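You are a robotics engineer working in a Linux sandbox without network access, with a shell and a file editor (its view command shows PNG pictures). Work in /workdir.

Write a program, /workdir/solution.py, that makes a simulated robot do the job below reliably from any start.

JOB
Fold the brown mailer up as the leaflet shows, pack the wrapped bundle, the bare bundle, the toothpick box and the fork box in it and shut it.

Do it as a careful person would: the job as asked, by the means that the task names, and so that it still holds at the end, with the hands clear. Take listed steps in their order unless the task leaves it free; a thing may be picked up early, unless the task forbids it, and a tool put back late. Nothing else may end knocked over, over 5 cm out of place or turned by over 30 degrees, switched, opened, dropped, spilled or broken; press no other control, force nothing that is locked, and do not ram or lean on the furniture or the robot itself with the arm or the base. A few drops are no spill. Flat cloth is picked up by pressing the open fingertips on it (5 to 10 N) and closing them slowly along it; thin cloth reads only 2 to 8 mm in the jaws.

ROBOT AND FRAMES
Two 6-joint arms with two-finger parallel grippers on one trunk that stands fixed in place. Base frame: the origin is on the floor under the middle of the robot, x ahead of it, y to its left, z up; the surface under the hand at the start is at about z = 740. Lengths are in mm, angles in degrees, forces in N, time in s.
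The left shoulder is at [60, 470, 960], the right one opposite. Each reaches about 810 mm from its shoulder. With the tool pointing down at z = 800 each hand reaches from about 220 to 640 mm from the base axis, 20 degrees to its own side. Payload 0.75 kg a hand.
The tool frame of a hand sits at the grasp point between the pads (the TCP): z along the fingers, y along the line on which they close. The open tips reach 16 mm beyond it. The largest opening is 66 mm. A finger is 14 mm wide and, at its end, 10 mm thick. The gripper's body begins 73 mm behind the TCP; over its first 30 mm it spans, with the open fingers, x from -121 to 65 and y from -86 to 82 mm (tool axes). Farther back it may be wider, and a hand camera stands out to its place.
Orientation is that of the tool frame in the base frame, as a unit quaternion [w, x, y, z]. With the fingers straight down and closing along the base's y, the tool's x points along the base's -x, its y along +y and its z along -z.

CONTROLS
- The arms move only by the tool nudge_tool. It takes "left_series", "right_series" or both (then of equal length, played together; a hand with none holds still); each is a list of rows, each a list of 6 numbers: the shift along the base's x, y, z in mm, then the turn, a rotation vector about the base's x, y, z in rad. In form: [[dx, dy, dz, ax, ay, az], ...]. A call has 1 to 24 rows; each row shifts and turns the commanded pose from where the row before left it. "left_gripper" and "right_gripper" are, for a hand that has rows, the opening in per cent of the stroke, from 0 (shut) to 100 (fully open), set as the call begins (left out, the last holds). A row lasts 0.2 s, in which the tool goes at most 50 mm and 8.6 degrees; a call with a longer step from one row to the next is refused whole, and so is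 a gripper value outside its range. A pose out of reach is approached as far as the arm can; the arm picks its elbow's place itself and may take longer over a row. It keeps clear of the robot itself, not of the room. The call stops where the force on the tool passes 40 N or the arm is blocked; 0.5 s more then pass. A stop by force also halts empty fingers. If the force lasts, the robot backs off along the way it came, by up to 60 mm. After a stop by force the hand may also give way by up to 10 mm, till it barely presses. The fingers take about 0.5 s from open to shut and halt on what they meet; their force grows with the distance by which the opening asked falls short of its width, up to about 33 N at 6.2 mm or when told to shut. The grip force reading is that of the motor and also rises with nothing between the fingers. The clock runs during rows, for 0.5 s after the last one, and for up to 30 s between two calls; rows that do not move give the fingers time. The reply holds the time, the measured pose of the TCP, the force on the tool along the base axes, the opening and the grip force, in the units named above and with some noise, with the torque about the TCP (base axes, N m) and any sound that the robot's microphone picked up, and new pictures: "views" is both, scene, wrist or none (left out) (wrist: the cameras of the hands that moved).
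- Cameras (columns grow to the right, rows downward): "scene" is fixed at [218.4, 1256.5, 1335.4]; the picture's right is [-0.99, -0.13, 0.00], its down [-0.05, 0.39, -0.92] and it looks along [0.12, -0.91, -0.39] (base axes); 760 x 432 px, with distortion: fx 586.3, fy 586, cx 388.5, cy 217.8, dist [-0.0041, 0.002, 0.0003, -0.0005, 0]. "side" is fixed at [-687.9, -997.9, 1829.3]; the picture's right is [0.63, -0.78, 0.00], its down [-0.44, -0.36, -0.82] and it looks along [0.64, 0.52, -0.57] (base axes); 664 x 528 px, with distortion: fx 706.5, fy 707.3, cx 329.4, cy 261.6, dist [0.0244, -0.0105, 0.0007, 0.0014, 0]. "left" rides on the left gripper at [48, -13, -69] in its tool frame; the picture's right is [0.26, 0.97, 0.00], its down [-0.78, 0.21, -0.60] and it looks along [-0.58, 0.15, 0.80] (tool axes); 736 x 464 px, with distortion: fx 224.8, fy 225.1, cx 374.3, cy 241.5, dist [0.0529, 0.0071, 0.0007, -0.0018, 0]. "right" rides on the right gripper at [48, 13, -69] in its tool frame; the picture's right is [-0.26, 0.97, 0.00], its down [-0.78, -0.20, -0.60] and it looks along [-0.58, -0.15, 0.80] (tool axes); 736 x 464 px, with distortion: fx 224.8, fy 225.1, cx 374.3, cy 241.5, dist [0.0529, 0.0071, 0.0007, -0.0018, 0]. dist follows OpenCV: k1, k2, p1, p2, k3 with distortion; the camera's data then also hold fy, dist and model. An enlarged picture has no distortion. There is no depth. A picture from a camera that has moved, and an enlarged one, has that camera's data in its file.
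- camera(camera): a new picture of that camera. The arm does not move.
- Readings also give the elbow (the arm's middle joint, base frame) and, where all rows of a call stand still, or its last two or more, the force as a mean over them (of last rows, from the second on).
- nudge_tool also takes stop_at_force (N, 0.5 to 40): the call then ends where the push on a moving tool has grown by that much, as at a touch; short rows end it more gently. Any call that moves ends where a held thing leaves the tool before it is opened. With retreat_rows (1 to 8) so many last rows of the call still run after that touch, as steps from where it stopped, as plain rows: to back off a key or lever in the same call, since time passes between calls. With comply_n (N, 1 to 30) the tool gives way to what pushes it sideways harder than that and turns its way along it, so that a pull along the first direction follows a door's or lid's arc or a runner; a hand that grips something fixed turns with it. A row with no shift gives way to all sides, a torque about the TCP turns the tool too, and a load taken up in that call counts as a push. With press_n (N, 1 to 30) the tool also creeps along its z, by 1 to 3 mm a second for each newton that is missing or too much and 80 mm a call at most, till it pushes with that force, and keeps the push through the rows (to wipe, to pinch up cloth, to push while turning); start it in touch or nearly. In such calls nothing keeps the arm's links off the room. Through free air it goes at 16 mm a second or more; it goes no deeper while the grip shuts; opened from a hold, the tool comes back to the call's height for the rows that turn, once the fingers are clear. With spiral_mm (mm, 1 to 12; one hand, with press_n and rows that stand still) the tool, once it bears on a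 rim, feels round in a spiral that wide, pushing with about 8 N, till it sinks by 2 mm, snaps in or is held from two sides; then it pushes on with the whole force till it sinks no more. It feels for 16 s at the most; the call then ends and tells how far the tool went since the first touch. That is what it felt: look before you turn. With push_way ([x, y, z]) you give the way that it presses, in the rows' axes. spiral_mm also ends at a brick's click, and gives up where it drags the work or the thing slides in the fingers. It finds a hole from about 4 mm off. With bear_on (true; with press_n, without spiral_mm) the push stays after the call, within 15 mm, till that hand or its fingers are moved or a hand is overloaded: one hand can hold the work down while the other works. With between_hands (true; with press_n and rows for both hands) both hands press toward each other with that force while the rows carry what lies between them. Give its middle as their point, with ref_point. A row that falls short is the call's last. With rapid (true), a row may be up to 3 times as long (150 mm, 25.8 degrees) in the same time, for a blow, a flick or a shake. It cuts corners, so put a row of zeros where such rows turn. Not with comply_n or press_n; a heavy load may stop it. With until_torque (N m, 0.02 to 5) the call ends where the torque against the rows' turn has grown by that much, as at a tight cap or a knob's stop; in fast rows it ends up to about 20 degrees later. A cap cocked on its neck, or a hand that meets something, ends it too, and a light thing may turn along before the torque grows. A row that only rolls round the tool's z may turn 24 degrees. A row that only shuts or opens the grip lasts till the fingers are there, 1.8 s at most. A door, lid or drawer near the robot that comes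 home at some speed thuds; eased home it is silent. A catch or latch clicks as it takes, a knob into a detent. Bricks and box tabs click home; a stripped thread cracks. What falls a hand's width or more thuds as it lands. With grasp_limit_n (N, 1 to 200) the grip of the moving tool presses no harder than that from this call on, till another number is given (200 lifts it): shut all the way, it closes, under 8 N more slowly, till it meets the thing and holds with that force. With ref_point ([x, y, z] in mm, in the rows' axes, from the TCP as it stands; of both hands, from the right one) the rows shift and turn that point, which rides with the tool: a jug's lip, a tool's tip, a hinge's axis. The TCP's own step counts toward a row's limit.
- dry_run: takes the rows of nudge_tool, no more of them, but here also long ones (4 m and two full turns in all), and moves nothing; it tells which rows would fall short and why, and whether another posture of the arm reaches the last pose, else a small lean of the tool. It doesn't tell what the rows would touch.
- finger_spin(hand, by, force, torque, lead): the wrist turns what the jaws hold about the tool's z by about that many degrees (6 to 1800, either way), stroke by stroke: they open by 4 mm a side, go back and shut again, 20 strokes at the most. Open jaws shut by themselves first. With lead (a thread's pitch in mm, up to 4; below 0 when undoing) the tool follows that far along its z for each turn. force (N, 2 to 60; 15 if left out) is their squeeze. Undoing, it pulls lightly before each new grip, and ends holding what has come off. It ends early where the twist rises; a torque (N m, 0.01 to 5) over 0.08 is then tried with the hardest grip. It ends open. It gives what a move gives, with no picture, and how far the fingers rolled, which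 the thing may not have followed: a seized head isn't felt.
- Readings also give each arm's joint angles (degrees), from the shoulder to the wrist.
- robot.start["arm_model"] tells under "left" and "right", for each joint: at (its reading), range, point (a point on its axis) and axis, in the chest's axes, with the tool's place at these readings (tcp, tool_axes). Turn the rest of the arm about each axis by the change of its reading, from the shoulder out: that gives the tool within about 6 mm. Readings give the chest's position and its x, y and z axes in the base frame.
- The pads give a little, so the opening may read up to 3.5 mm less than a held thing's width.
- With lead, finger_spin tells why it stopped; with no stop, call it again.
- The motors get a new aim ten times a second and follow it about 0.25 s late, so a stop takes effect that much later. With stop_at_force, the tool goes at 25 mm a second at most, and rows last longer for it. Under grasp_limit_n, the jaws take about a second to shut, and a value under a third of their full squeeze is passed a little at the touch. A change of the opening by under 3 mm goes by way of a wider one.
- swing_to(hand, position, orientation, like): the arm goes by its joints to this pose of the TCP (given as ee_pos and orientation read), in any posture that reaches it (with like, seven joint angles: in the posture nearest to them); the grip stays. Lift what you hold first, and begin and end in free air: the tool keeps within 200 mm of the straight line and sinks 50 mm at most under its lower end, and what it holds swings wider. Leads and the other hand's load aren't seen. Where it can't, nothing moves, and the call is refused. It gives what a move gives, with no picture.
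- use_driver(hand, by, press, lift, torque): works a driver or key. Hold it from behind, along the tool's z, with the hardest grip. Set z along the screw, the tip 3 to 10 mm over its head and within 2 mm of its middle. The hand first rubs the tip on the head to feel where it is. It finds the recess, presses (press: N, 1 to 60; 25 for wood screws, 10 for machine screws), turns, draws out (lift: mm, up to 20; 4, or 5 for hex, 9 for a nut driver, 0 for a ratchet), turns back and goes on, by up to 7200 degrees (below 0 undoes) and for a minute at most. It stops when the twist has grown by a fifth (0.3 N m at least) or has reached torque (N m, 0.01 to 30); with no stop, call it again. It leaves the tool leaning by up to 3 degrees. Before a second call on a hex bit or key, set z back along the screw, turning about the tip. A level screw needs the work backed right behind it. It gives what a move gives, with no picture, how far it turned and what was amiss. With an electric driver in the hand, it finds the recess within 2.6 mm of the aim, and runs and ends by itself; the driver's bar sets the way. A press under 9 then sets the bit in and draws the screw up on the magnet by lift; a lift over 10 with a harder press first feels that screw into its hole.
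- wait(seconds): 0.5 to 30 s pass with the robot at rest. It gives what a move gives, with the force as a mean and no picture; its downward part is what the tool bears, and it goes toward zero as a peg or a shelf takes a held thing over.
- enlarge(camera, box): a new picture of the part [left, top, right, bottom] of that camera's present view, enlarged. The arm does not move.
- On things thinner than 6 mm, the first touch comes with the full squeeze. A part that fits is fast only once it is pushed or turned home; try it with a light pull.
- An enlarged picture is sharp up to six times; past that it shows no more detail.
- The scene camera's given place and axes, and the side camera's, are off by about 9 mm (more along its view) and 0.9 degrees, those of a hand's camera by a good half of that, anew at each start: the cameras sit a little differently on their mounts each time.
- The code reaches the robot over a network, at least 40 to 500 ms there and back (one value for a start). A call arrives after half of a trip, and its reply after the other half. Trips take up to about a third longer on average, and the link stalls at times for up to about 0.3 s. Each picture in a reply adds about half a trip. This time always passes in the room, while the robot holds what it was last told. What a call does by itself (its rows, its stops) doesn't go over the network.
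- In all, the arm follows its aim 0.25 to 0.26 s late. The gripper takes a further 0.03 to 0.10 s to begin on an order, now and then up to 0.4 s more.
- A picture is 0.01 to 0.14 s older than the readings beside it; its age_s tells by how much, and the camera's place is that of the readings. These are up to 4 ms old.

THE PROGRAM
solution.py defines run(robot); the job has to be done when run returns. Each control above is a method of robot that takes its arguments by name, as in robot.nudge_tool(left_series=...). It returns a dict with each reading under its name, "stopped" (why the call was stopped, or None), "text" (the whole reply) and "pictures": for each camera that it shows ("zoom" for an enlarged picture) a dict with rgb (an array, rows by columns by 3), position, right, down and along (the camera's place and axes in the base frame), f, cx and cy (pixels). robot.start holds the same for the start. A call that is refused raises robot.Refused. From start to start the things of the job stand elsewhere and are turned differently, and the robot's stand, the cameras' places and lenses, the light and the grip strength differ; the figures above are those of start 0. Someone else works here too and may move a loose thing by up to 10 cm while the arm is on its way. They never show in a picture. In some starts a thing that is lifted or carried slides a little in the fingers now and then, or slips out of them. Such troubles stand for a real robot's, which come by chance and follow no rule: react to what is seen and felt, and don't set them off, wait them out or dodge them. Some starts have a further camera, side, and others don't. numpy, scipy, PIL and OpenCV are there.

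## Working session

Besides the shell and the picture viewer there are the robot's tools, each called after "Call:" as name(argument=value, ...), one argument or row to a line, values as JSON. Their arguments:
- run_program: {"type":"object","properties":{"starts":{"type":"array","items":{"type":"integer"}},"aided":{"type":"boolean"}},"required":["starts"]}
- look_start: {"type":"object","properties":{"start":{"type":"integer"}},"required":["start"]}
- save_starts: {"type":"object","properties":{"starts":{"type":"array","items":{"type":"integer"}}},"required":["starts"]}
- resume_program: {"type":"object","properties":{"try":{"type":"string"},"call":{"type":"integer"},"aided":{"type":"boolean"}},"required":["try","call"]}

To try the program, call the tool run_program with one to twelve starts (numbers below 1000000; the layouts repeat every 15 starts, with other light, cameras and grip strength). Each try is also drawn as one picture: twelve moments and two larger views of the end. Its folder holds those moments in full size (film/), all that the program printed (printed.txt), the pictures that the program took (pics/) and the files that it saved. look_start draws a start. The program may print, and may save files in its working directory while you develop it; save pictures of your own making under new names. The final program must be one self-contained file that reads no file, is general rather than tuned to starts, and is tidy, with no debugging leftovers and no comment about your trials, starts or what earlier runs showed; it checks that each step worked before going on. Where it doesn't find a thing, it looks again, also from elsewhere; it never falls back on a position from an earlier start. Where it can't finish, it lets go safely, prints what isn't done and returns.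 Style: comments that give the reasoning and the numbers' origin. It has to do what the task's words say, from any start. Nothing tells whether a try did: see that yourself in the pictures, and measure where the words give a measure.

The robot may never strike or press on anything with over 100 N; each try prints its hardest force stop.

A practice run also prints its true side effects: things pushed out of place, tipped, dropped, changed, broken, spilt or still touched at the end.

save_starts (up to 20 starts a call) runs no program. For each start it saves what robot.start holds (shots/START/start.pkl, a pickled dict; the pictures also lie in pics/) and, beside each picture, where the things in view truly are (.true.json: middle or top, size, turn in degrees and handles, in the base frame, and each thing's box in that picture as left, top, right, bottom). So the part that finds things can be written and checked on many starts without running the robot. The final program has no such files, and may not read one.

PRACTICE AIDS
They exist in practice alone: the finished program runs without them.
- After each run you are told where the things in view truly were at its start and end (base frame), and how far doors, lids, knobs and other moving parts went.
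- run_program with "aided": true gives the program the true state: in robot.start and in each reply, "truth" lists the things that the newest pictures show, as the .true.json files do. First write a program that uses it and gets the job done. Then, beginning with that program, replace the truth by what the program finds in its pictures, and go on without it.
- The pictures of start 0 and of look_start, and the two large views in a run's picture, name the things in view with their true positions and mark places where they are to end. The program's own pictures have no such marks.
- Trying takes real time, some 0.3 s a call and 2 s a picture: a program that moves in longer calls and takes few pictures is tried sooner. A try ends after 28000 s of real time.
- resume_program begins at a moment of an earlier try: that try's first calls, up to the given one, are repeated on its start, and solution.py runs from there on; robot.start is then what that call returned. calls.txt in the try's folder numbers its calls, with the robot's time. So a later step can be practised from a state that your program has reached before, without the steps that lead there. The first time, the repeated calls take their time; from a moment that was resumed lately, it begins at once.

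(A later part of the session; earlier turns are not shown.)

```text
truly, at the start (base frame, mm): brown mailer middle [370.0, 33.0, 741.0], turned -100.0 degrees; wrapped bundle middle [472.0, 348.0, 750.0], turned -86.0 degrees; brown mailer inside top [374.0, 32.0, 743.0], turned -100.0 degrees; bare bundle middle [412.0, -274.0, 750.0], turned -78.0 degrees; toothpick box middle [310.0, 455.0, 750.0], turned -4.0 degrees; fork box middle [390.0, -369.0, 750.0], turned -3.0 degrees; brown mailer left inner wall middle [410.0, 259.0, 741.0], turned to 0.0 degrees (shut 90.0, open 0.0); brown mailer left wall top middle [405.0, 228.0, 741.0], turned to 0.0 degrees (shut 90.0, open 0.0); brown mailer left outer wall middle [399.0, 196.0, 741.0], turned to 0.0 degrees (shut 90.0, open 0.0); brown mailer left front ear middle [317.0, 203.0, 741.0], turned to -0.0 degrees (shut 90.0, open 0.0); brown mailer left back ear middle [479.0, 174.0, 741.0], turned to 0.0 degrees (shut 90.0, open 0.0); brown mailer right outer wall middle [341.0, -131.0, 741.0], turned to 0.0 degrees (shut 90.0, open 0.0); brown mailer right wall top middle [336.0, -162.0, 741.0], turned to 0.0 degrees (shut 90.0, open 0.0); brown mailer right front ear middle [261.0, -109.0, 741.0], turned to -0.0 degrees (shut 90.0, open 0.0); brown mailer right inner wall middle [330.0, -193.0, 741.0], turned to 0.0 degrees (shut 90.0, open 0.0); brown mailer right back ear middle [424.0, -137.0, 741.0], turned to 0.0 degrees (shut 90.0, open 0.0)
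truly, at the end (base frame, mm): brown mailer middle [343.0, 33.0, 741.0], turned -86.0 degrees; wrapped bundle middle [382.0, 34.0, 753.0], turned -176.0 degrees; brown mailer inside top [347.0, 33.0, 743.0], turned -86.0 degrees; bare bundle middle [344.0, 35.0, 753.0], turned 3.0 degrees; toothpick box middle [356.0, 94.0, 773.0], turned -87.0 degrees; fork box middle [362.0, -10.0, 773.0], turned 93.0 degrees; brown mailer left wall top middle [334.0, 167.0, 799.0], turned to 89.3 degrees (shut 90.0, open 0.0); brown mailer right wall top middle [352.0, -101.0, 799.0], turned to 88.5 degrees (shut 90.0, open 0.0); brown mailer left front ear middle [300.0, 164.0, 771.0], turned to 89.4 degrees (shut 90.0, open 0.0); brown mailer right front ear middle [318.0, -103.0, 771.0], turned to 89.4 degrees (shut 90.0, open 0.0); brown mailer left lid wing middle [335.0, 159.0, 775.0], turned to 88.9 degrees (shut 90.0, open 0.0); brown mailer left outer wall middle [334.0, 170.0, 770.0], turned to 89.5 degrees (shut 90.0, open 0.0); brown mailer right lid wing middle [351.0, -93.0, 775.0], turned to 88.9 degrees (shut 90.0, open 0.0); brown mailer left inner wall middle [334.0, 163.0, 771.0], turned to 90.0 degrees (shut 90.0, open 0.0); brown mailer right outer wall middle [352.0, -105.0, 770.0], turned to 89.5 degrees (shut 90.0, open 0.0); brown mailer right inner wall middle [351.0, -97.0, 771.0], turned to 90.8 degrees (shut 90.0, open 0.0)
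truly, parts that move: brown mailer left inner wall turns from 90 (shut) to 0 (open) degrees: 0 at the start, 0 to 106.7 on the way, 90 at the end; brown mailer left wall top turns from 90 (shut) to 0 (open) degrees: 0 at the start, 0 to 91.6 on the way, 89.3 at the end; brown mailer left outer wall turns from 90 (shut) to 0 (open) degrees: 0 at the start, 0 to 90.1 on the way, 89.5 at the end; brown mailer left front ear turns from 90 (shut) to 0 (open) degrees: -0 at the start, -0 to 130.6 on the way, 89.4 at the end; brown mailer left back ear turns from 90 (shut) to 0 (open) degrees: 0 at the start, -0.5 to 136.4 on the way, 89.5 at the end; brown mailer right outer wall turns from 90 (shut) to 0 (open) degrees: 0 at the start, 0 to 91.2 on the way, 89.5 at the end; brown mailer right wall top turns from 90 (shut) to 0 (open) degrees: 0 at the start, 0 to 90.1 on the way, 88.5 at the end; brown mailer right front ear turns from 90 (shut) to 0 (open) degrees: -0 at the start, -0 to 132.5 on the way, 89.4 at the end
Done: find the mailer
Done: fold up the front and back wall
Done: fold in the left ears
Done: fold in the right ears
Done: lock the right side wall
Done: lock the left side wall
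Done: press the side walls level
Done: pack the wrapped bundle
Done: pack the bare bundle
Done: pack the toothpick box
Done: pack the fork box
Done: shut the lid

start 385: the program ran to its end; ended at 1347 s after 464 calls; force stops 0; side effects: none; picture: runs/099_start385/film.png
truly, at the start (base frame, mm): brown mailer middle [389.0, 60.0, 741.0], turned -103.0 degrees; wrapped bundle middle [438.0, 356.0, 750.0], turned -86.0 degrees; brown mailer inside top [393.0, 60.0, 743.0], turned -103.0 degrees; bare bundle middle [535.0, -312.0, 750.0], turned -96.0 degrees; toothpick box middle [331.0, 457.0, 750.0], turned -25.0 degrees; fork box middle [341.0, -411.0, 750.0], turned 4.0 degrees; brown mailer left front ear middle [345.0, 234.0, 741.0], turned to -0.0 degrees (shut 90.0, open 0.0); brown mailer left outer wall middle [428.0, 222.0, 741.0], turned to 0.0 degrees (shut 90.0, open 0.0); brown mailer right outer wall middle [350.0, -101.0, 741.0], turned to 0.0 degrees (shut 90.0, open 0.0); brown mailer right wall top middle [343.0, -132.0, 741.0], turned to 0.0 degrees (shut 90.0, open 0.0); brown mailer right inner wall middle [335.0, -162.0, 741.0], turned to 0.0 degrees (shut 90.0, open 0.0); brown mailer left wall top middle [435.0, 253.0, 741.0], turned to 0.0 degrees (shut 90.0, open 0.0); brown mailer right front ear middle [271.0, -74.0, 741.0], turned to -0.0 degrees (shut 90.0, open 0.0); brown mailer right back ear middle [432.0, -113.0, 741.0], turned to 0.0 degrees (shut 90.0, open 0.0); brown mailer left inner wall middle [442.0, 283.0, 741.0], turned to 0.0 degrees (shut 90.0, open 0.0); brown mailer front wall middle [307.0, 80.0, 741.0], turned to -0.0 degrees (shut 90.0, open 0.0)
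truly, at the end (base frame, mm): brown mailer middle [347.0, 30.0, 741.0], turned -87.0 degrees; wrapped bundle middle [387.0, 29.0, 753.0], turned -177.0 degrees; brown mailer inside top [351.0, 30.0, 743.0], turned -87.0 degrees; bare bundle middle [345.0, 26.0, 753.0], turned 2.0 degrees; toothpick box middle [360.0, 89.0, 773.0], turned -88.0 degrees; fork box middle [366.0, -11.0, 773.0], turned 92.0 degrees; brown mailer left wall top middle [339.0, 164.0, 799.0], turned to 89.3 degrees (shut 90.0, open 0.0); brown mailer right wall top middle [354.0, -104.0, 799.0], turned to 87.9 degrees (shut 90.0, open 0.0); brown mailer left front ear middle [305.0, 162.0, 771.0], turned to 89.4 degrees (shut 90.0, open 0.0); brown mailer right front ear middle [320.0, -106.0, 771.0], turned to 89.4 degrees (shut 90.0, open 0.0); brown mailer left lid wing middle [340.0, 156.0, 775.0], turned to 88.9 degrees (shut 90.0, open 0.0); brown mailer right lid wing middle [354.0, -96.0, 775.0], turned to 89.5 degrees (shut 90.0, open 0.0); brown mailer left outer wall middle [339.0, 167.0, 770.0], turned to 89.5 degrees (shut 90.0, open 0.0); brown mailer left inner wall middle [339.0, 160.0, 771.0], turned to 90.0 degrees (shut 90.0, open 0.0); brown mailer right outer wall middle [354.0, -107.0, 770.0], turned to 89.5 degrees (shut 90.0, open 0.0); brown mailer right inner wall middle [354.0, -100.0, 771.0], turned to 91.4 degrees (shut 90.0, open 0.0)
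truly, parts that move: brown mailer left front ear turns from 90 (shut) to 0 (open) degrees: -0 at the start, -0 to 132.5 on the way, 89.4 at the end; brown mailer left outer wall turns from 90 (shut) to 0 (open) degrees: 0 at the start, 0 to 90.2 on the way, 89.5 at the end; brown mailer right outer wall turns from 90 (shut) to 0 (open) degrees: 0 at the start, 0 to 90.4 on the way, 89.5 at the end; brown mailer right wall top turns from 90 (shut) to 0 (open) degrees: 0 at the start, 0 to 89.7 on the way, 87.9 at the end; brown mailer right inner wall turns from 90 (shut) to 0 (open) degrees: 0 at the start, 0 to 110.8 on the way, 91.4 at the end; brown mailer left wall top turns from 90 (shut) to 0 (open) degrees: 0 at the start, 0 to 91.4 on the way, 89.3 at the end; brown mailer right front ear turns from 90 (shut) to 0 (open) degrees: -0 at the start, -0 to 132.5 on the way, 89.4 at the end; brown mailer right back ear turns from 90 (shut) to 0 (open) degrees: 0 at the start, -0.8 to 138.9 on the way, 89.5 at the end
Done: find the mailer
Done: fold up the front and back wall
Done: fold in the left ears
Done: fold in the right ears
Done: lock the right side wall
Done: lock the left side wall
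Done: press the side walls level
Done: pack the wrapped bundle
Done: pack the bare bundle
Done: pack the toothpick box
Done: pack the fork box
Done: shut the lid

start 386: the program ran to its end; ended at 1473 s after 468 calls; force stops 0; side effects: none; picture: runs/099_start386/film.png
truly, at the start (base frame, mm): brown mailer middle [375.0, 36.0, 741.0], turned -88.0 degrees; wrapped bundle middle [442.0, 320.0, 750.0], turned -114.0 degrees; brown mailer inside top [379.0, 37.0, 743.0], turned -88.0 degrees; bare bundle middle [519.0, -213.0, 750.0], turned -70.0 degrees; toothpick box middle [456.0, 453.0, 750.0], turned -21.0 degrees; fork box middle [508.0, -319.0, 750.0], turned -12.0 degrees; brown mailer left wall top middle [368.0, 234.0, 741.0], turned to 0.0 degrees (shut 90.0, open 0.0); brown mailer left inner wall middle [367.0, 265.0, 741.0], turned to 0.0 degrees (shut 90.0, open 0.0); brown mailer left outer wall middle [369.0, 202.0, 741.0], turned to 0.0 degrees (shut 90.0, open 0.0); brown mailer left front ear middle [287.0, 192.0, 741.0], turned to -0.0 degrees (shut 90.0, open 0.0); brown mailer right front ear middle [298.0, -125.0, 741.0], turned to -0.0 degrees (shut 90.0, open 0.0); brown mailer left back ear middle [452.0, 198.0, 741.0], turned to 0.0 degrees (shut 90.0, open 0.0); brown mailer front wall middle [291.0, 33.0, 741.0], turned to -0.0 degrees (shut 90.0, open 0.0); brown mailer right outer wall middle [381.0, -129.0, 741.0], turned to 0.0 degrees (shut 90.0, open 0.0); brown mailer right wall top middle [383.0, -161.0, 741.0], turned to 0.0 degrees (shut 90.0, open 0.0); brown mailer right inner wall middle [384.0, -193.0, 741.0], turned to 0.0 degrees (shut 90.0, open 0.0)
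truly, at the end (base frame, mm): brown mailer middle [345.0, 31.0, 741.0], turned -88.0 degrees; wrapped bundle middle [385.0, 35.0, 753.0], turned -178.0 degrees; brown mailer inside top [349.0, 32.0, 743.0], turned -88.0 degrees; bare bundle middle [343.0, 26.0, 753.0], turned 1.0 degrees; toothpick box middle [360.0, 94.0, 773.0], turned -88.0 degrees; fork box middle [361.0, -13.0, 773.0], turned 93.0 degrees; brown mailer left wall top middle [340.0, 166.0, 799.0], turned to 89.6 degrees (shut 90.0, open 0.0); brown mailer right wall top middle [350.0, -103.0, 799.0], turned to 89.1 degrees (shut 90.0, open 0.0); brown mailer left front ear middle [306.0, 164.0, 771.0], turned to 89.4 degrees (shut 90.0, open 0.0); brown mailer right front ear middle [316.0, -104.0, 771.0], turned to 89.4 degrees (shut 90.0, open 0.0); brown mailer left lid wing middle [340.0, 157.0, 775.0], turned to 91.4 degrees (shut 90.0, open 0.0); brown mailer left outer wall middle [340.0, 169.0, 770.0], turned to 89.5 degrees (shut 90.0, open 0.0); brown mailer right lid wing middle [350.0, -95.0, 775.0], turned to 88.9 degrees (shut 90.0, open 0.0); brown mailer left inner wall middle [340.0, 162.0, 771.0], turned to 89.7 degrees (shut 90.0, open 0.0); brown mailer right outer wall middle [350.0, -106.0, 770.0], turned to 89.5 degrees (shut 90.0, open 0.0); brown mailer right inner wall middle [350.0, -99.0, 771.0], turned to 90.2 degrees (shut 90.0, open 0.0)
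truly, parts that move: brown mailer left wall top turns from 90 (shut) to 0 (open) degrees: 0 at the start, 0 to 92 on the way, 89.6 at the end; brown mailer left inner wall turns from 90 (shut) to 0 (open) degrees: 0 at the start, 0 to 108.2 on the way, 89.7 at the end; brown mailer left outer wall turns from 90 (shut) to 0 (open) degrees: 0 at the start, 0 to 89.8 on the way, 89.5 at the end; brown mailer left front ear turns from 90 (shut) to 0 (open) degrees: -0 at the start, -0 to 134.8 on the way, 89.4 at the end; brown mailer right front ear turns from 90 (shut) to 0 (open) degrees: -0 at the start, -0 to 134.1 on the way, 89.4 at the end; brown mailer left back ear turns from 90 (shut) to 0 (open) degrees: 0 at the start, 0 to 133.5 on the way, 89.5 at the end; brown mailer front wall turns from 90 (shut) to 0 (open) degrees: -0 at the start, -0 to 130.5 on the way, 84 at the end; brown mailer right outer wall turns from 90 (shut) to 0 (open) degrees: 0 at the start, 0 to 90 on the way, 89.5 at the end
Done: find the mailer
Done: fold up the front and back wall
Done: fold in the left ears
Done: fold in the right ears
Done: lock the right side wall
Done: lock the left side wall
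Done: press the side walls level
Done: pack the wrapped bundle
Done: pack the bare bundle
Done: pack the toothpick box
Done: pack the fork box
Done: shut the lid

start 387: the program ran to its end; ended at 1309 s after 461 calls; force stops 0; side effects: none; picture: runs/099_start387/film.png
truly, at the start (base frame, mm): brown mailer middle [355.0, 32.0, 741.0], turned -105.0 degrees; wrapped bundle middle [401.0, 352.0, 750.0], turned -95.0 degrees; brown mailer inside top [358.0, 31.0, 743.0], turned -105.0 degrees; bare bundle middle [521.0, -320.0, 750.0], turned -86.0 degrees; toothpick box middle [345.0, 469.0, 750.0], turned -34.0 degrees; fork box middle [434.0, -434.0, 750.0], turned -26.0 degrees; brown mailer right outer wall middle [311.0, -128.0, 741.0], turned to 0.0 degrees (shut 90.0, open 0.0); brown mailer right wall top middle [303.0, -159.0, 741.0], turned to 0.0 degrees (shut 90.0, open 0.0); brown mailer right inner wall middle [294.0, -189.0, 741.0], turned to 0.0 degrees (shut 90.0, open 0.0); brown mailer right back ear middle [393.0, -142.0, 741.0], turned to 0.0 degrees (shut 90.0, open 0.0); brown mailer right front ear middle [233.0, -99.0, 741.0], turned to -0.0 degrees (shut 90.0, open 0.0); brown mailer left front ear middle [317.0, 207.0, 741.0], turned to -0.0 degrees (shut 90.0, open 0.0); brown mailer left outer wall middle [398.0, 192.0, 741.0], turned to 0.0 degrees (shut 90.0, open 0.0); brown mailer right lid wing middle [477.0, -153.0, 741.0], turned to 0.0 degrees (shut 90.0, open 0.0); brown mailer left wall top middle [407.0, 223.0, 741.0], turned to 0.0 degrees (shut 90.0, open 0.0); brown mailer left inner wall middle [415.0, 253.0, 741.0], turned to 0.0 degrees (shut 90.0, open 0.0)
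truly, at the end (base frame, mm): brown mailer middle [352.0, 38.0, 741.0], turned -90.0 degrees; wrapped bundle middle [392.0, 38.0, 753.0], turned -180.0 degrees; brown mailer inside top [356.0, 38.0, 743.0], turned -90.0 degrees; bare bundle middle [349.0, 36.0, 753.0], turned -1.0 degrees; toothpick box middle [367.0, 98.0, 773.0], turned -89.0 degrees; fork box middle [367.0, -5.0, 773.0], turned 90.0 degrees; brown mailer left wall top middle [351.0, 172.0, 799.0], turned to 90.2 degrees (shut 90.0, open 0.0); brown mailer right wall top middle [352.0, -96.0, 799.0], turned to 87.6 degrees (shut 90.0, open 0.0); brown mailer left front ear middle [317.0, 172.0, 771.0], turned to 89.4 degrees (shut 90.0, open 0.0); brown mailer right front ear middle [318.0, -96.0, 771.0], turned to 89.4 degrees (shut 90.0, open 0.0); brown mailer left lid wing middle [352.0, 164.0, 775.0], turned to 88.9 degrees (shut 90.0, open 0.0); brown mailer right lid wing middle [352.0, -88.0, 775.0], turned to 90.6 degrees (shut 90.0, open 0.0); brown mailer left outer wall middle [351.0, 175.0, 770.0], turned to 89.5 degrees (shut 90.0, open 0.0); brown mailer left inner wall middle [351.0, 168.0, 770.0], turned to 89.1 degrees (shut 90.0, open 0.0); brown mailer right outer wall middle [352.0, -100.0, 770.0], turned to 89.5 degrees (shut 90.0, open 0.0); brown mailer right inner wall middle [352.0, -92.0, 771.0], turned to 91.7 degrees (shut 90.0, open 0.0)
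truly, parts that move: brown mailer right outer wall turns from 90 (shut) to 0 (open) degrees: 0 at the start, 0 to 89.9 on the way, 89.5 at the end; brown mailer right wall top turns from 90 (shut) to 0 (open) degrees: 0 at the start, 0 to 89.7 on the way, 87.6 at the end; brown mailer right inner wall turns from 90 (shut) to 0 (open) degrees: 0 at the start, 0 to 110.7 on the way, 91.7 at the end; brown mailer right back ear turns from 90 (shut) to 0 (open) degrees: 0 at the start, 0 to 138.9 on the way, 89.5 at the end; brown mailer right front ear turns from 90 (shut) to 0 (open) degrees: -0 at the start, -0 to 133.1 on the way, 89.4 at the end; brown mailer left front ear turns from 90 (shut) to 0 (open) degrees: -0 at the start, -0 to 131.5 on the way, 89.4 at the end; brown mailer left outer wall turns from 90 (shut) to 0 (open) degrees: 0 at the start, 0 to 90 on the way, 89.5 at the end; brown mailer right lid wing turns from 90 (shut) to 0 (open) degrees: 0 at the start, 0 to 154.8 on the way, 90.6 at the end
Done: find the mailer
Done: fold up the front and back wall
Done: fold in the left ears
Done: fold in the right ears
Done: lock the right side wall
Done: lock the left side wall
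Done: press the side walls level
Done: pack the wrapped bundle
Done: pack the bare bundle
Done: pack the toothpick box
Done: pack the fork box
Done: shut the lid

start 388: the program ran to its end; ended at 1494 s after 488 calls; force stops 0; side effects: none; picture: runs/099_start388/film.png
truly, at the start (base frame, mm): brown mailer middle [372.0, -4.0, 741.0], turned -95.0 degrees; wrapped bundle middle [518.0, 333.0, 750.0], turned -109.0 degrees; brown mailer inside top [376.0, -4.0, 743.0], turned -95.0 degrees; bare bundle middle [397.0, -315.0, 750.0], turned -86.0 degrees; toothpick box middle [442.0, 469.0, 750.0], turned 22.0 degrees; fork box middle [456.0, -373.0, 750.0], turned 1.0 degrees; brown mailer left inner wall middle [391.0, 224.0, 741.0], turned to 0.0 degrees (shut 90.0, open 0.0); brown mailer left wall top middle [389.0, 193.0, 741.0], turned to 0.0 degrees (shut 90.0, open 0.0); brown mailer left outer wall middle [386.0, 161.0, 741.0], turned to 0.0 degrees (shut 90.0, open 0.0); brown mailer left front ear middle [303.0, 161.0, 741.0], turned to -0.0 degrees (shut 90.0, open 0.0); brown mailer left back ear middle [468.0, 147.0, 741.0], turned to 0.0 degrees (shut 90.0, open 0.0); brown mailer right outer wall middle [358.0, -169.0, 741.0], turned to 0.0 degrees (shut 90.0, open 0.0); brown mailer left lid wing middle [551.0, 128.0, 741.0], turned to 0.0 degrees (shut 90.0, open 0.0); brown mailer right front ear middle [276.0, -155.0, 741.0], turned to -0.0 degrees (shut 90.0, open 0.0); brown mailer right wall top middle [355.0, -201.0, 741.0], turned to 0.0 degrees (shut 90.0, open 0.0); brown mailer front wall middle [288.0, 3.0, 741.0], turned to -0.0 degrees (shut 90.0, open 0.0)
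truly, at the end (base frame, mm): brown mailer middle [346.0, 37.0, 741.0], turned -88.0 degrees; wrapped bundle middle [386.0, 38.0, 753.0], turned -178.0 degrees; brown mailer inside top [350.0, 37.0, 743.0], turned -88.0 degrees; bare bundle middle [345.0, 34.0, 753.0], turned 1.0 degrees; toothpick box middle [358.0, 97.0, 773.0], turned -88.0 degrees; fork box middle [363.0, -8.0, 773.0], turned 91.0 degrees; brown mailer right wall top middle [350.0, -98.0, 799.0], turned to 88.0 degrees (shut 90.0, open 0.0); brown mailer left wall top middle [342.0, 171.0, 799.0], turned to 88.7 degrees (shut 90.0, open 0.0); brown mailer right front ear middle [316.0, -98.0, 771.0], turned to 89.4 degrees (shut 90.0, open 0.0); brown mailer left front ear middle [308.0, 170.0, 771.0], turned to 89.4 degrees (shut 90.0, open 0.0); brown mailer right lid wing middle [350.0, -90.0, 775.0], turned to 88.9 degrees (shut 90.0, open 0.0); brown mailer left lid wing middle [342.0, 163.0, 775.0], turned to 88.9 degrees (shut 90.0, open 0.0); brown mailer right outer wall middle [350.0, -101.0, 770.0], turned to 89.5 degrees (shut 90.0, open 0.0); brown mailer right inner wall middle [350.0, -94.0, 771.0], turned to 91.3 degrees (shut 90.0, open 0.0); brown mailer left outer wall middle [342.0, 174.0, 770.0], turned to 89.5 degrees (shut 90.0, open 0.0); brown mailer left inner wall middle [342.0, 167.0, 771.0], turned to 90.5 degrees (shut 90.0, open 0.0)
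truly, parts that move: brown mailer left inner wall turns from 90 (shut) to 0 (open) degrees: 0 at the start, 0 to 109.4 on the way, 90.5 at the end; brown mailer left wall top turns from 90 (shut) to 0 (open) degrees: 0 at the start, 0 to 91.5 on the way, 88.7 at the end; brown mailer left outer wall turns from 90 (shut) to 0 (open) degrees: 0 at the start, 0 to 90.1 on the way, 89.5 at the end; brown mailer left front ear turns from 90 (shut) to 0 (open) degrees: -0 at the start, -0 to 131.9 on the way, 89.4 at the end; brown mailer left back ear turns from 90 (shut) to 0 (open) degrees: 0 at the start, -1 to 135.7 on the way, 89.4 at the end; brown mailer right outer wall turns from 90 (shut) to 0 (open) degrees: 0 at the start, 0 to 90.7 on the way, 89.5 at the end; brown mailer left lid wing turns from 90 (shut) to 0 (open) degrees: 0 at the start, 0 to 147.2 on the way, 88.9 at the end; brown mailer right front ear turns from 90 (shut) to 0 (open) degrees: -0 at the start, -0 to 131.2 on the way, 89.4 at the end
Done: find the mailer
Done: fold up the front and back wall
Done: fold in the left ears
Done: fold in the right ears
Done: lock the right side wall
Done: lock the left side wall
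Done: press the side walls level
Done: pack the wrapped bundle
Done: pack the bare bundle
Done: pack the toothpick box
Done: pack the fork box
Done: shut the lid

start 389: the program ran to its end; ended at 1311 s after 465 calls; force stops 0; side effects: none; picture: runs/099_start389/film.png
truly, at the start (base frame, mm): brown mailer middle [355.0, 4.0, 741.0], turned -96.0 degrees; wrapped bundle middle [426.0, 353.0, 750.0], turned -83.0 degrees; brown mailer inside top [359.0, 3.0, 743.0], turned -96.0 degrees; bare bundle middle [498.0, -296.0, 750.0], turned -77.0 degrees; toothpick box middle [376.0, 447.0, 750.0], turned 6.0 degrees; fork box middle [335.0, -407.0, 750.0], turned 6.0 degrees; brown mailer right back ear middle [420.0, -162.0, 741.0], turned to 0.0 degrees (shut 90.0, open 0.0); brown mailer right outer wall middle [337.0, -161.0, 741.0], turned to 0.0 degrees (shut 90.0, open 0.0); brown mailer right wall top middle [334.0, -193.0, 741.0], turned to 0.0 degrees (shut 90.0, open 0.0); brown mailer right inner wall middle [330.0, -224.0, 741.0], turned to 0.0 degrees (shut 90.0, open 0.0); brown mailer right lid wing middle [506.0, -160.0, 741.0], turned to 0.0 degrees (shut 90.0, open 0.0); brown mailer back wall middle [439.0, -5.0, 741.0], turned to -0.0 degrees (shut 90.0, open 0.0); brown mailer right front ear middle [256.0, -145.0, 741.0], turned to -0.0 degrees (shut 90.0, open 0.0); brown mailer lid middle [520.0, -14.0, 741.0], turned to -0.0 degrees (shut 90.0, open 0.0); brown mailer front wall middle [271.0, 13.0, 741.0], turned to -0.0 degrees (shut 90.0, open 0.0); brown mailer left wall top middle [376.0, 201.0, 741.0], turned to 0.0 degrees (shut 90.0, open 0.0)
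truly, at the end (base frame, mm): brown mailer middle [342.0, 33.0, 741.0], turned -87.0 degrees; wrapped bundle middle [377.0, 31.0, 753.0], turned -178.0 degrees; brown mailer inside top [346.0, 34.0, 743.0], turned -87.0 degrees; bare bundle middle [341.0, 30.0, 753.0], turned 2.0 degrees; toothpick box middle [355.0, 91.0, 773.0], turned -89.0 degrees; fork box middle [359.0, -5.0, 773.0], turned 92.0 degrees; brown mailer left wall top middle [336.0, 167.0, 798.0], turned to 90.5 degrees (shut 90.0, open 0.0); brown mailer right wall top middle [349.0, -101.0, 799.0], turned to 87.6 degrees (shut 90.0, open 0.0); brown mailer left front ear middle [302.0, 166.0, 771.0], turned to 89.4 degrees (shut 90.0, open 0.0); brown mailer right front ear middle [315.0, -102.0, 771.0], turned to 89.4 degrees (shut 90.0, open 0.0); brown mailer left lid wing middle [337.0, 159.0, 775.0], turned to 90.6 degrees (shut 90.0, open 0.0); brown mailer right lid wing middle [349.0, -93.0, 775.0], turned to 88.9 degrees (shut 90.0, open 0.0); brown mailer left outer wall middle [336.0, 171.0, 770.0], turned to 89.5 degrees (shut 90.0, open 0.0); brown mailer left inner wall middle [336.0, 164.0, 770.0], turned to 88.8 degrees (shut 90.0, open 0.0); brown mailer right outer wall middle [349.0, -104.0, 770.0], turned to 89.5 degrees (shut 90.0, open 0.0); brown mailer right inner wall middle [348.0, -97.0, 771.0], turned to 91.7 degrees (shut 90.0, open 0.0)
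truly, parts that move: brown mailer right back ear turns from 90 (shut) to 0 (open) degrees: 0 at the start, -0.1 to 137.3 on the way, 89.5 at the end; brown mailer right outer wall turns from 90 (shut) to 0 (open) degrees: 0 at the start, 0 to 90.5 on the way, 89.5 at the end; brown mailer right wall top turns from 90 (shut) to 0 (open) degrees: 0 at the start, 0 to 89.6 on the way, 87.6 at the end; brown mailer right inner wall turns from 90 (shut) to 0 (open) degrees: 0 at the start, 0 to 111.7 on the way, 91.7 at the end; brown mailer right lid wing turns from 90 (shut) to 0 (open) degrees: 0 at the start, 0 to 147 on the way, 88.9 at the end; brown mailer back wall turns from 90 (shut) to 0 (open) degrees: -0 at the start, -0 to 91.4 on the way, 91.3 at the end; brown mailer right front ear turns from 90 (shut) to 0 (open) degrees: -0 at the start, -0 to 135.1 on the way, 89.4 at the end; brown mailer lid turns from 90 (shut) to 0 (open) degrees: -0 at the start, -3.9 to 91.2 on the way, 91.1 at the end
Done: find the mailer
Done: fold up the front and back wall
Done: fold in the left ears
Done: fold in the right ears
Done: lock the right side wall
Done: lock the left side wall
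Done: press the side walls level
Done: pack the wrapped bundle
Done: pack the bare bundle
Done: pack the toothpick box
Done: pack the fork box
Done: shut the lid

start 390: the program ran to its end; ended at 1472 s after 463 calls; force stops 0; side effects: none; picture: runs/099_start390/film.png
truly, at the start (base frame, mm): brown mailer middle [378.0, 29.0, 741.0], turned -99.0 degrees; wrapped bundle middle [467.0, 352.0, 750.0], turned -87.0 degrees; brown mailer inside top [382.0, 28.0, 743.0], turned -99.0 degrees; bare bundle middle [467.0, -279.0, 750.0], turned -101.0 degrees; toothpick box middle [389.0, 453.0, 750.0], turned 21.0 degrees; fork box middle [321.0, -402.0, 750.0], turned -8.0 degrees; brown mailer right outer wall middle [352.0, -135.0, 741.0], turned to 0.0 degrees (shut 90.0, open 0.0); brown mailer right wall top middle [347.0, -167.0, 741.0], turned to 0.0 degrees (shut 90.0, open 0.0); brown mailer right front ear middle [271.0, -115.0, 741.0], turned to -0.0 degrees (shut 90.0, open 0.0); brown mailer right inner wall middle [342.0, -198.0, 741.0], turned to 0.0 degrees (shut 90.0, open 0.0); brown mailer left front ear middle [321.0, 198.0, 741.0], turned to -0.0 degrees (shut 90.0, open 0.0); brown mailer front wall middle [295.0, 42.0, 741.0], turned to -0.0 degrees (shut 90.0, open 0.0); brown mailer right back ear middle [434.0, -141.0, 741.0], turned to 0.0 degrees (shut 90.0, open 0.0); brown mailer left outer wall middle [404.0, 193.0, 741.0], turned to 0.0 degrees (shut 90.0, open 0.0); brown mailer left wall top middle [409.0, 224.0, 741.0], turned to 0.0 degrees (shut 90.0, open 0.0); brown mailer left inner wall middle [414.0, 255.0, 741.0], turned to 0.0 degrees (shut 90.0, open 0.0)
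truly, at the end (base frame, mm): brown mailer middle [340.0, 35.0, 741.0], turned -85.0 degrees; wrapped bundle middle [379.0, 38.0, 753.0], turned -176.0 degrees; brown mailer inside top [344.0, 36.0, 743.0], turned -85.0 degrees; bare bundle middle [342.0, 38.0, 753.0], turned 5.0 degrees; toothpick box middle [352.0, 96.0, 773.0], turned -84.0 degrees; fork box middle [362.0, -7.0, 773.0], turned 95.0 degrees; brown mailer left wall top middle [329.0, 169.0, 799.0], turned to 89.5 degrees (shut 90.0, open 0.0); brown mailer right wall top middle [352.0, -99.0, 799.0], turned to 87.9 degrees (shut 90.0, open 0.0); brown mailer left front ear middle [295.0, 166.0, 771.0], turned to 89.4 degrees (shut 90.0, open 0.0); brown mailer right front ear middle [318.0, -101.0, 771.0], turned to 89.4 degrees (shut 90.0, open 0.0); brown mailer left lid wing middle [330.0, 161.0, 775.0], turned to 90.5 degrees (shut 90.0, open 0.0); brown mailer left outer wall middle [329.0, 172.0, 770.0], turned to 89.5 degrees (shut 90.0, open 0.0); brown mailer left inner wall middle [329.0, 165.0, 771.0], turned to 89.7 degrees (shut 90.0, open 0.0); brown mailer right lid wing middle [352.0, -91.0, 775.0], turned to 88.9 degrees (shut 90.0, open 0.0); brown mailer right outer wall middle [352.0, -102.0, 770.0], turned to 89.5 degrees (shut 90.0, open 0.0); brown mailer right inner wall middle [352.0, -95.0, 771.0], turned to 91.4 degrees (shut 90.0, open 0.0)
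truly, parts that move: brown mailer right outer wall turns from 90 (shut) to 0 (open) degrees: 0 at the start, 0 to 89.9 on the way, 89.5 at the end; brown mailer right wall top turns from 90 (shut) to 0 (open) degrees: 0 at the start, -0.1 to 89.6 on the way, 87.9 at the end; brown mailer right front ear turns from 90 (shut) to 0 (open) degrees: -0 at the start, -0 to 131.9 on the way, 89.4 at the end; brown mailer right inner wall turns from 90 (shut) to 0 (open) degrees: 0 at the start, -0.1 to 110.5 on the way, 91.4 at the end; brown mailer left front ear turns from 90 (shut) to 0 (open) degrees: -0 at the start, -0 to 128 on the way, 89.4 at the end; brown mailer front wall turns from 90 (shut) to 0 (open) degrees: -0 at the start, -0 to 130.4 on the way, 84 at the end; brown mailer right back ear turns from 90 (shut) to 0 (open) degrees: 0 at the start, -0.8 to 137.8 on the way, 89.5 at the end; brown mailer left outer wall turns from 90 (shut) to 0 (open) degrees: 0 at the start, 0 to 89.8 on the way, 89.5 at the end
Done: find the mailer
Done: fold up the front and back wall
Done: fold in the left ears
Done: fold in the right ears
Done: lock the right side wall
Done: lock the left side wall
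Done: press the side walls level
Done: pack the wrapped bundle
Done: pack the bare bundle
Done: pack the toothpick box
Done: pack the fork box
Done: shut the lid
```

```bash
cd /workdir; ls runs | grep '^099' ; ls runs/099_start379* | head -30; cmp solution.py bak/c16b/solution.py && echo same
```

```text
099_start379
099_start380
099_start381
099_start382
099_start383
099_start384
099_start385
099_start386
099_start387
099_start388
099_start389
099_start390
calls.txt
film
film.png
pics
printed.txt
solution.py
same
```

```bash
cd /workdir; for d in runs/099_*; do echo "== $d"; cat $d/printed.txt | head -40; done | cut -c1-200 | head -220
```

```text
== runs/099_start379
Done: find the mailer
Done: fold up the front and back wall
Done: fold in the left ears
Done: fold in the right ears
Done: lock the right side wall
Done: lock the left side wall
Done: press the side walls level
Done: pack the wrapped bundle
Done: pack the bare bundle
Done: pack the toothpick box
Done: pack the fork box
Done: shut the lid
== runs/099_start380
Done: find the mailer
Done: fold up the front and back wall
Done: fold in the left ears
Done: fold in the right ears
Done: lock the right side wall
Done: lock the left side wall
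Done: press the side walls level
Done: pack the wrapped bundle
Done: pack the bare bundle
Done: pack the toothpick box
Done: pack the fork box
Done: shut the lid
== runs/099_start381
Done: find the mailer
Done: fold up the front and back wall
Done: fold in the left ears
Done: fold in the right ears
Done: lock the right side wall
Done: lock the left side wall
Done: press the side walls level
Done: pack the wrapped bundle
Done: pack the bare bundle
Done: pack the toothpick box
Done: pack the fork box
Done: shut the lid
== runs/099_start382
Done: find the mailer
Done: fold up the front and back wall
Done: fold in the left ears
Done: fold in the right ears
Done: lock the right side wall
Done: lock the left side wall
Done: press the side walls level
Done: pack the wrapped bundle
Done: pack the bare bundle
Done: pack the toothpick box
Done: pack the fork box
Done: shut the lid
== runs/099_start383
Done: find the mailer
Done: fold up the front and back wall
Done: fold in the left ears
Done: fold in the right ears
Done: lock the right side wall
Done: lock the left side wall
Done: press the side walls level
Done: pack the wrapped bundle
Done: pack the bare bundle
Done: pack the toothpick box
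Done: pack the fork box
Done: shut the lid
== runs/099_start384
Done: find the mailer
Done: fold up the front and back wall
Done: fold in the left ears
Done: fold in the right ears
Done: lock the right side wall
Done: lock the left side wall
Done: press the side walls level
Done: pack the wrapped bundle
Done: pack the bare bundle
Done: pack the toothpick box
Done: pack the fork box
Done: shut the lid
== runs/099_start385
Done: find the mailer
Done: fold up the front and back wall
Done: fold in the left ears
Done: fold in the right ears
Done: lock the right side wall
Done: lock the left side wall
Done: press the side walls level
Done: pack the wrapped bundle
Done: pack the bare bundle
Done: pack the toothpick box
Done: pack the fork box
Done: shut the lid
== runs/099_start386
Done: find the mailer
Done: fold up the front and back wall
Done: fold in the left ears
Done: fold in the right ears
Done: lock the right side wall
Done: lock the left side wall
Done: press the side walls level
Done: pack the wrapped bundle
Done: pack the bare bundle
Done: pack the toothpick box
Done: pack the fork box
Done: shut the lid
== runs/099_start387
Done: find the mailer
Done: fold up the front and back wall
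Done: fold in the left ears
Done: fold in the right ears
Done: lock the right side wall
Done: lock the left side wall
Done: press the side walls level
Done: pack the wrapped bundle
Done: pack the bare bundle
Done: pack the toothpick box
Done: pack the fork box
Done: shut the lid
== runs/099_start388
Done: find the mailer
Done: fold up the front and back wall
Done: fold in the left ears
Done: fold in the right ears
Done: lock the right side wall
Done: lock the left side wall
Done: press the side walls level
Done: pack the wrapped bundle
Done: pack the bare bundle
Done: pack the toothpick box
Done: pack the fork box
Done: shut the lid
== runs/099_start389
Done: find the mailer
Done: fold up the front and back wall
Done: fold in the left ears
Done: fold in the right ears
Done: lock the right side wall
Done: lock the left side wall
Done: press the side walls level
Done: pack the wrapped bundle
Done: pack the bare bundle
Done: pack the toothpick box
Done: pack the fork box
Done: shut the lid
== runs/099_start390
Done: find the mailer
Done: fold up the front and back wall
Done: fold in the left ears
Done: fold in the right ears
Done: lock the right side wall
Done: lock the left side wall
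Done: press the side walls level
Done: pack the wrapped bundle
Done: pack the bare bundle
Done: pack the toothpick box
Done: pack the fork box
Done: shut the lid
```

```bash
cd /workdir; ls runs/099_start379/film; ls runs/099_start379/pics | wc -l; ls runs/099_start379/pics | tail -8; head -20 runs/099_start379/calls.txt | cut -c1-220; for d in runs/099_*; do echo $d $(wc -l < $d/calls.txt) $(tail -1 $d/calls.txt | cut -c1-60); done
```

```text
00_0s.png
01_39s.png
02_82s.png
03_180s.png
04_279s.png
05_398s.png
06_502s.png
07_697s.png
08_960s.png
09_1191s.png
10_1407s.png
11_1633s.png
224
558_zoom.json
558_zoom.png
570_left.json
570_left.png
571_right.json
571_right.png
572_zoom.json
572_zoom.png
1 3.4 s nudge_tool
2 3.7 s camera
3 4.4 s camera
4 7.7 s nudge_tool
5 8.0 s camera
6 8.7 s camera
7 13.8 s nudge_tool
8 14.2 s camera
9 15.0 s camera
10 18.1 s nudge_tool
11 18.4 s camera
12 19.2 s camera
13 24.0 s nudge_tool
14 24.4 s camera
15 25.1 s camera
16 29.5 s nudge_tool
17 29.8 s camera
18 30.6 s camera
19 34.4 s enlarge
20 38.9 s nudge_tool
runs/099_start379 517 517 1632.5 s enlarge
runs/099_start380 493 493 1418.1 s enlarge
runs/099_start381 491 491 1545.6 s enlarge
runs/099_start382 467 467 1354.2 s enlarge
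runs/099_start383 499 499 1403.0 s enlarge
runs/099_start384 466 466 1348.6 s enlarge
runs/099_start385 464 464 1347.4 s enlarge
runs/099_start386 468 468 1472.6 s enlarge
runs/099_start387 461 461 1308.8 s enlarge
runs/099_start388 488 488 1493.8 s enlarge
runs/099_start389 465 465 1310.7 s enlarge
runs/099_start390 463 463 1471.7 s enlarge
```

View /workdir/runs/099_start379/film.png

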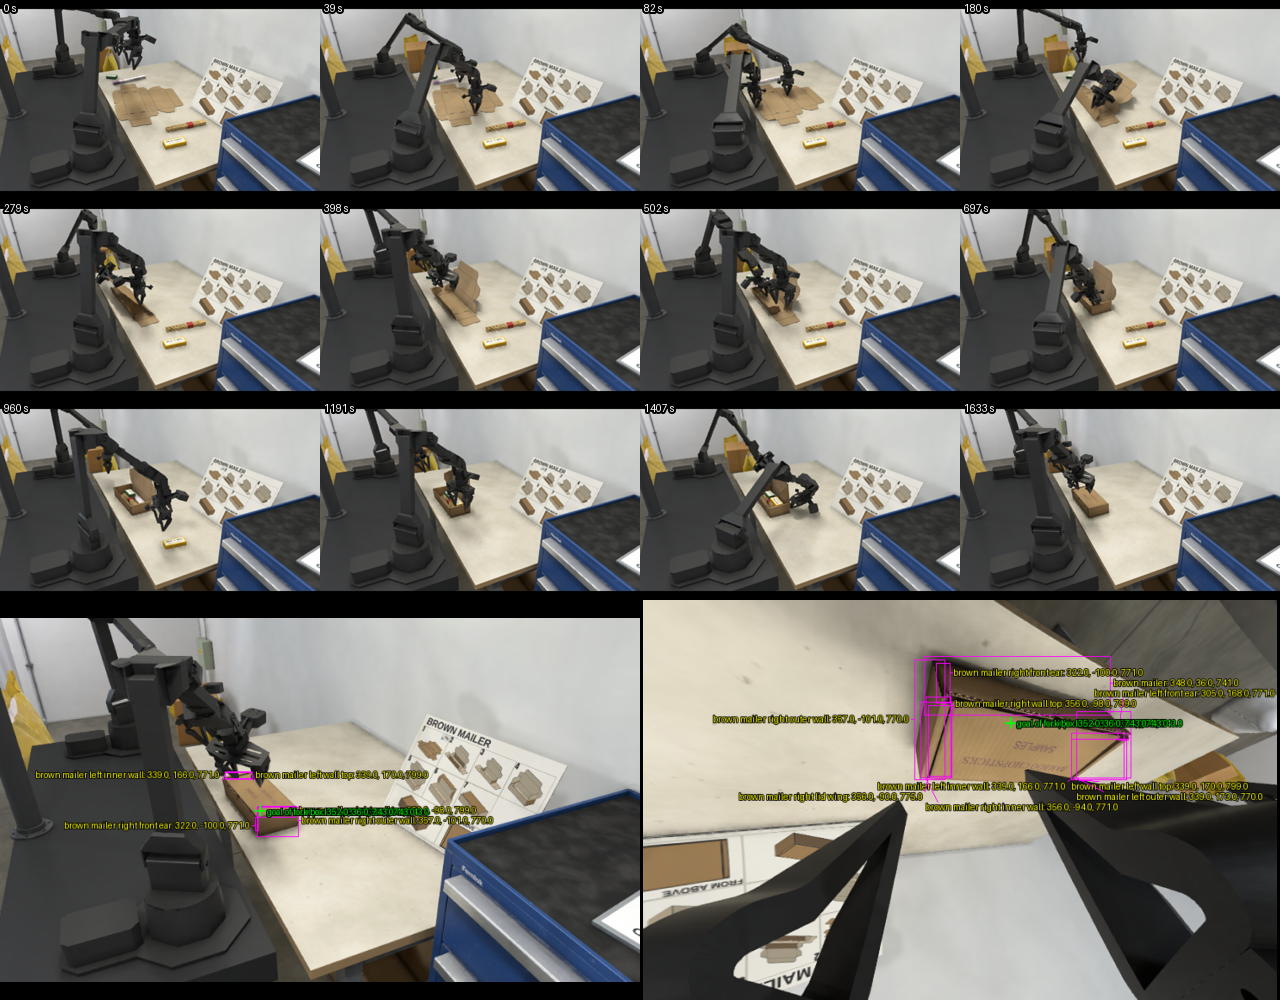

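```bash
cd /workdir; cat > tmp/endmont.py <<'E'
import glob, re
from PIL import Image, ImageDraw
dirs = sorted(glob.glob('runs/099_*'))
W,H=480,300
m = Image.new('RGB',(W*4,H*3))
for i,d in enumerate(dirs):
    z = sorted(glob.glob(d+'/pics/*_zoom.png'), key=lambda p:int(p.split('/')[-1].split('_')[0]))[-1]
    im = Image.open(z).convert('RGB'); im.thumbnail((W,H))
    ImageDraw.Draw(im).text((4,4), d[-3:], fill=(255,0,0))
    m.paste(im,((i%4)*W,(i//4)*H))
m.save('tmp/end_zoom.png')
m = Image.new('RGB',(W*4,H*3))
for i,d in enumerate(dirs):
    z = sorted(glob.glob(d+'/film/*.png'))[-1]
    im = Image.open(z).convert('RGB'); print(im.size); im.thumbnail((W,H))
    ImageDraw.Draw(im).text((4,4), d[-3:], fill=(255,0,0))
    m.paste(im,((i%4)*W,(i//4)*H))
m.save('tmp/end_film.png')
E
python3 tmp/endmont.py
```

```text
(640, 400)
(640, 400)
(640, 400)
(640, 400)
(640, 400)
(640, 400)
(640, 400)
(640, 400)
(640, 400)
(640, 400)
(640, 400)
(640, 400)
```

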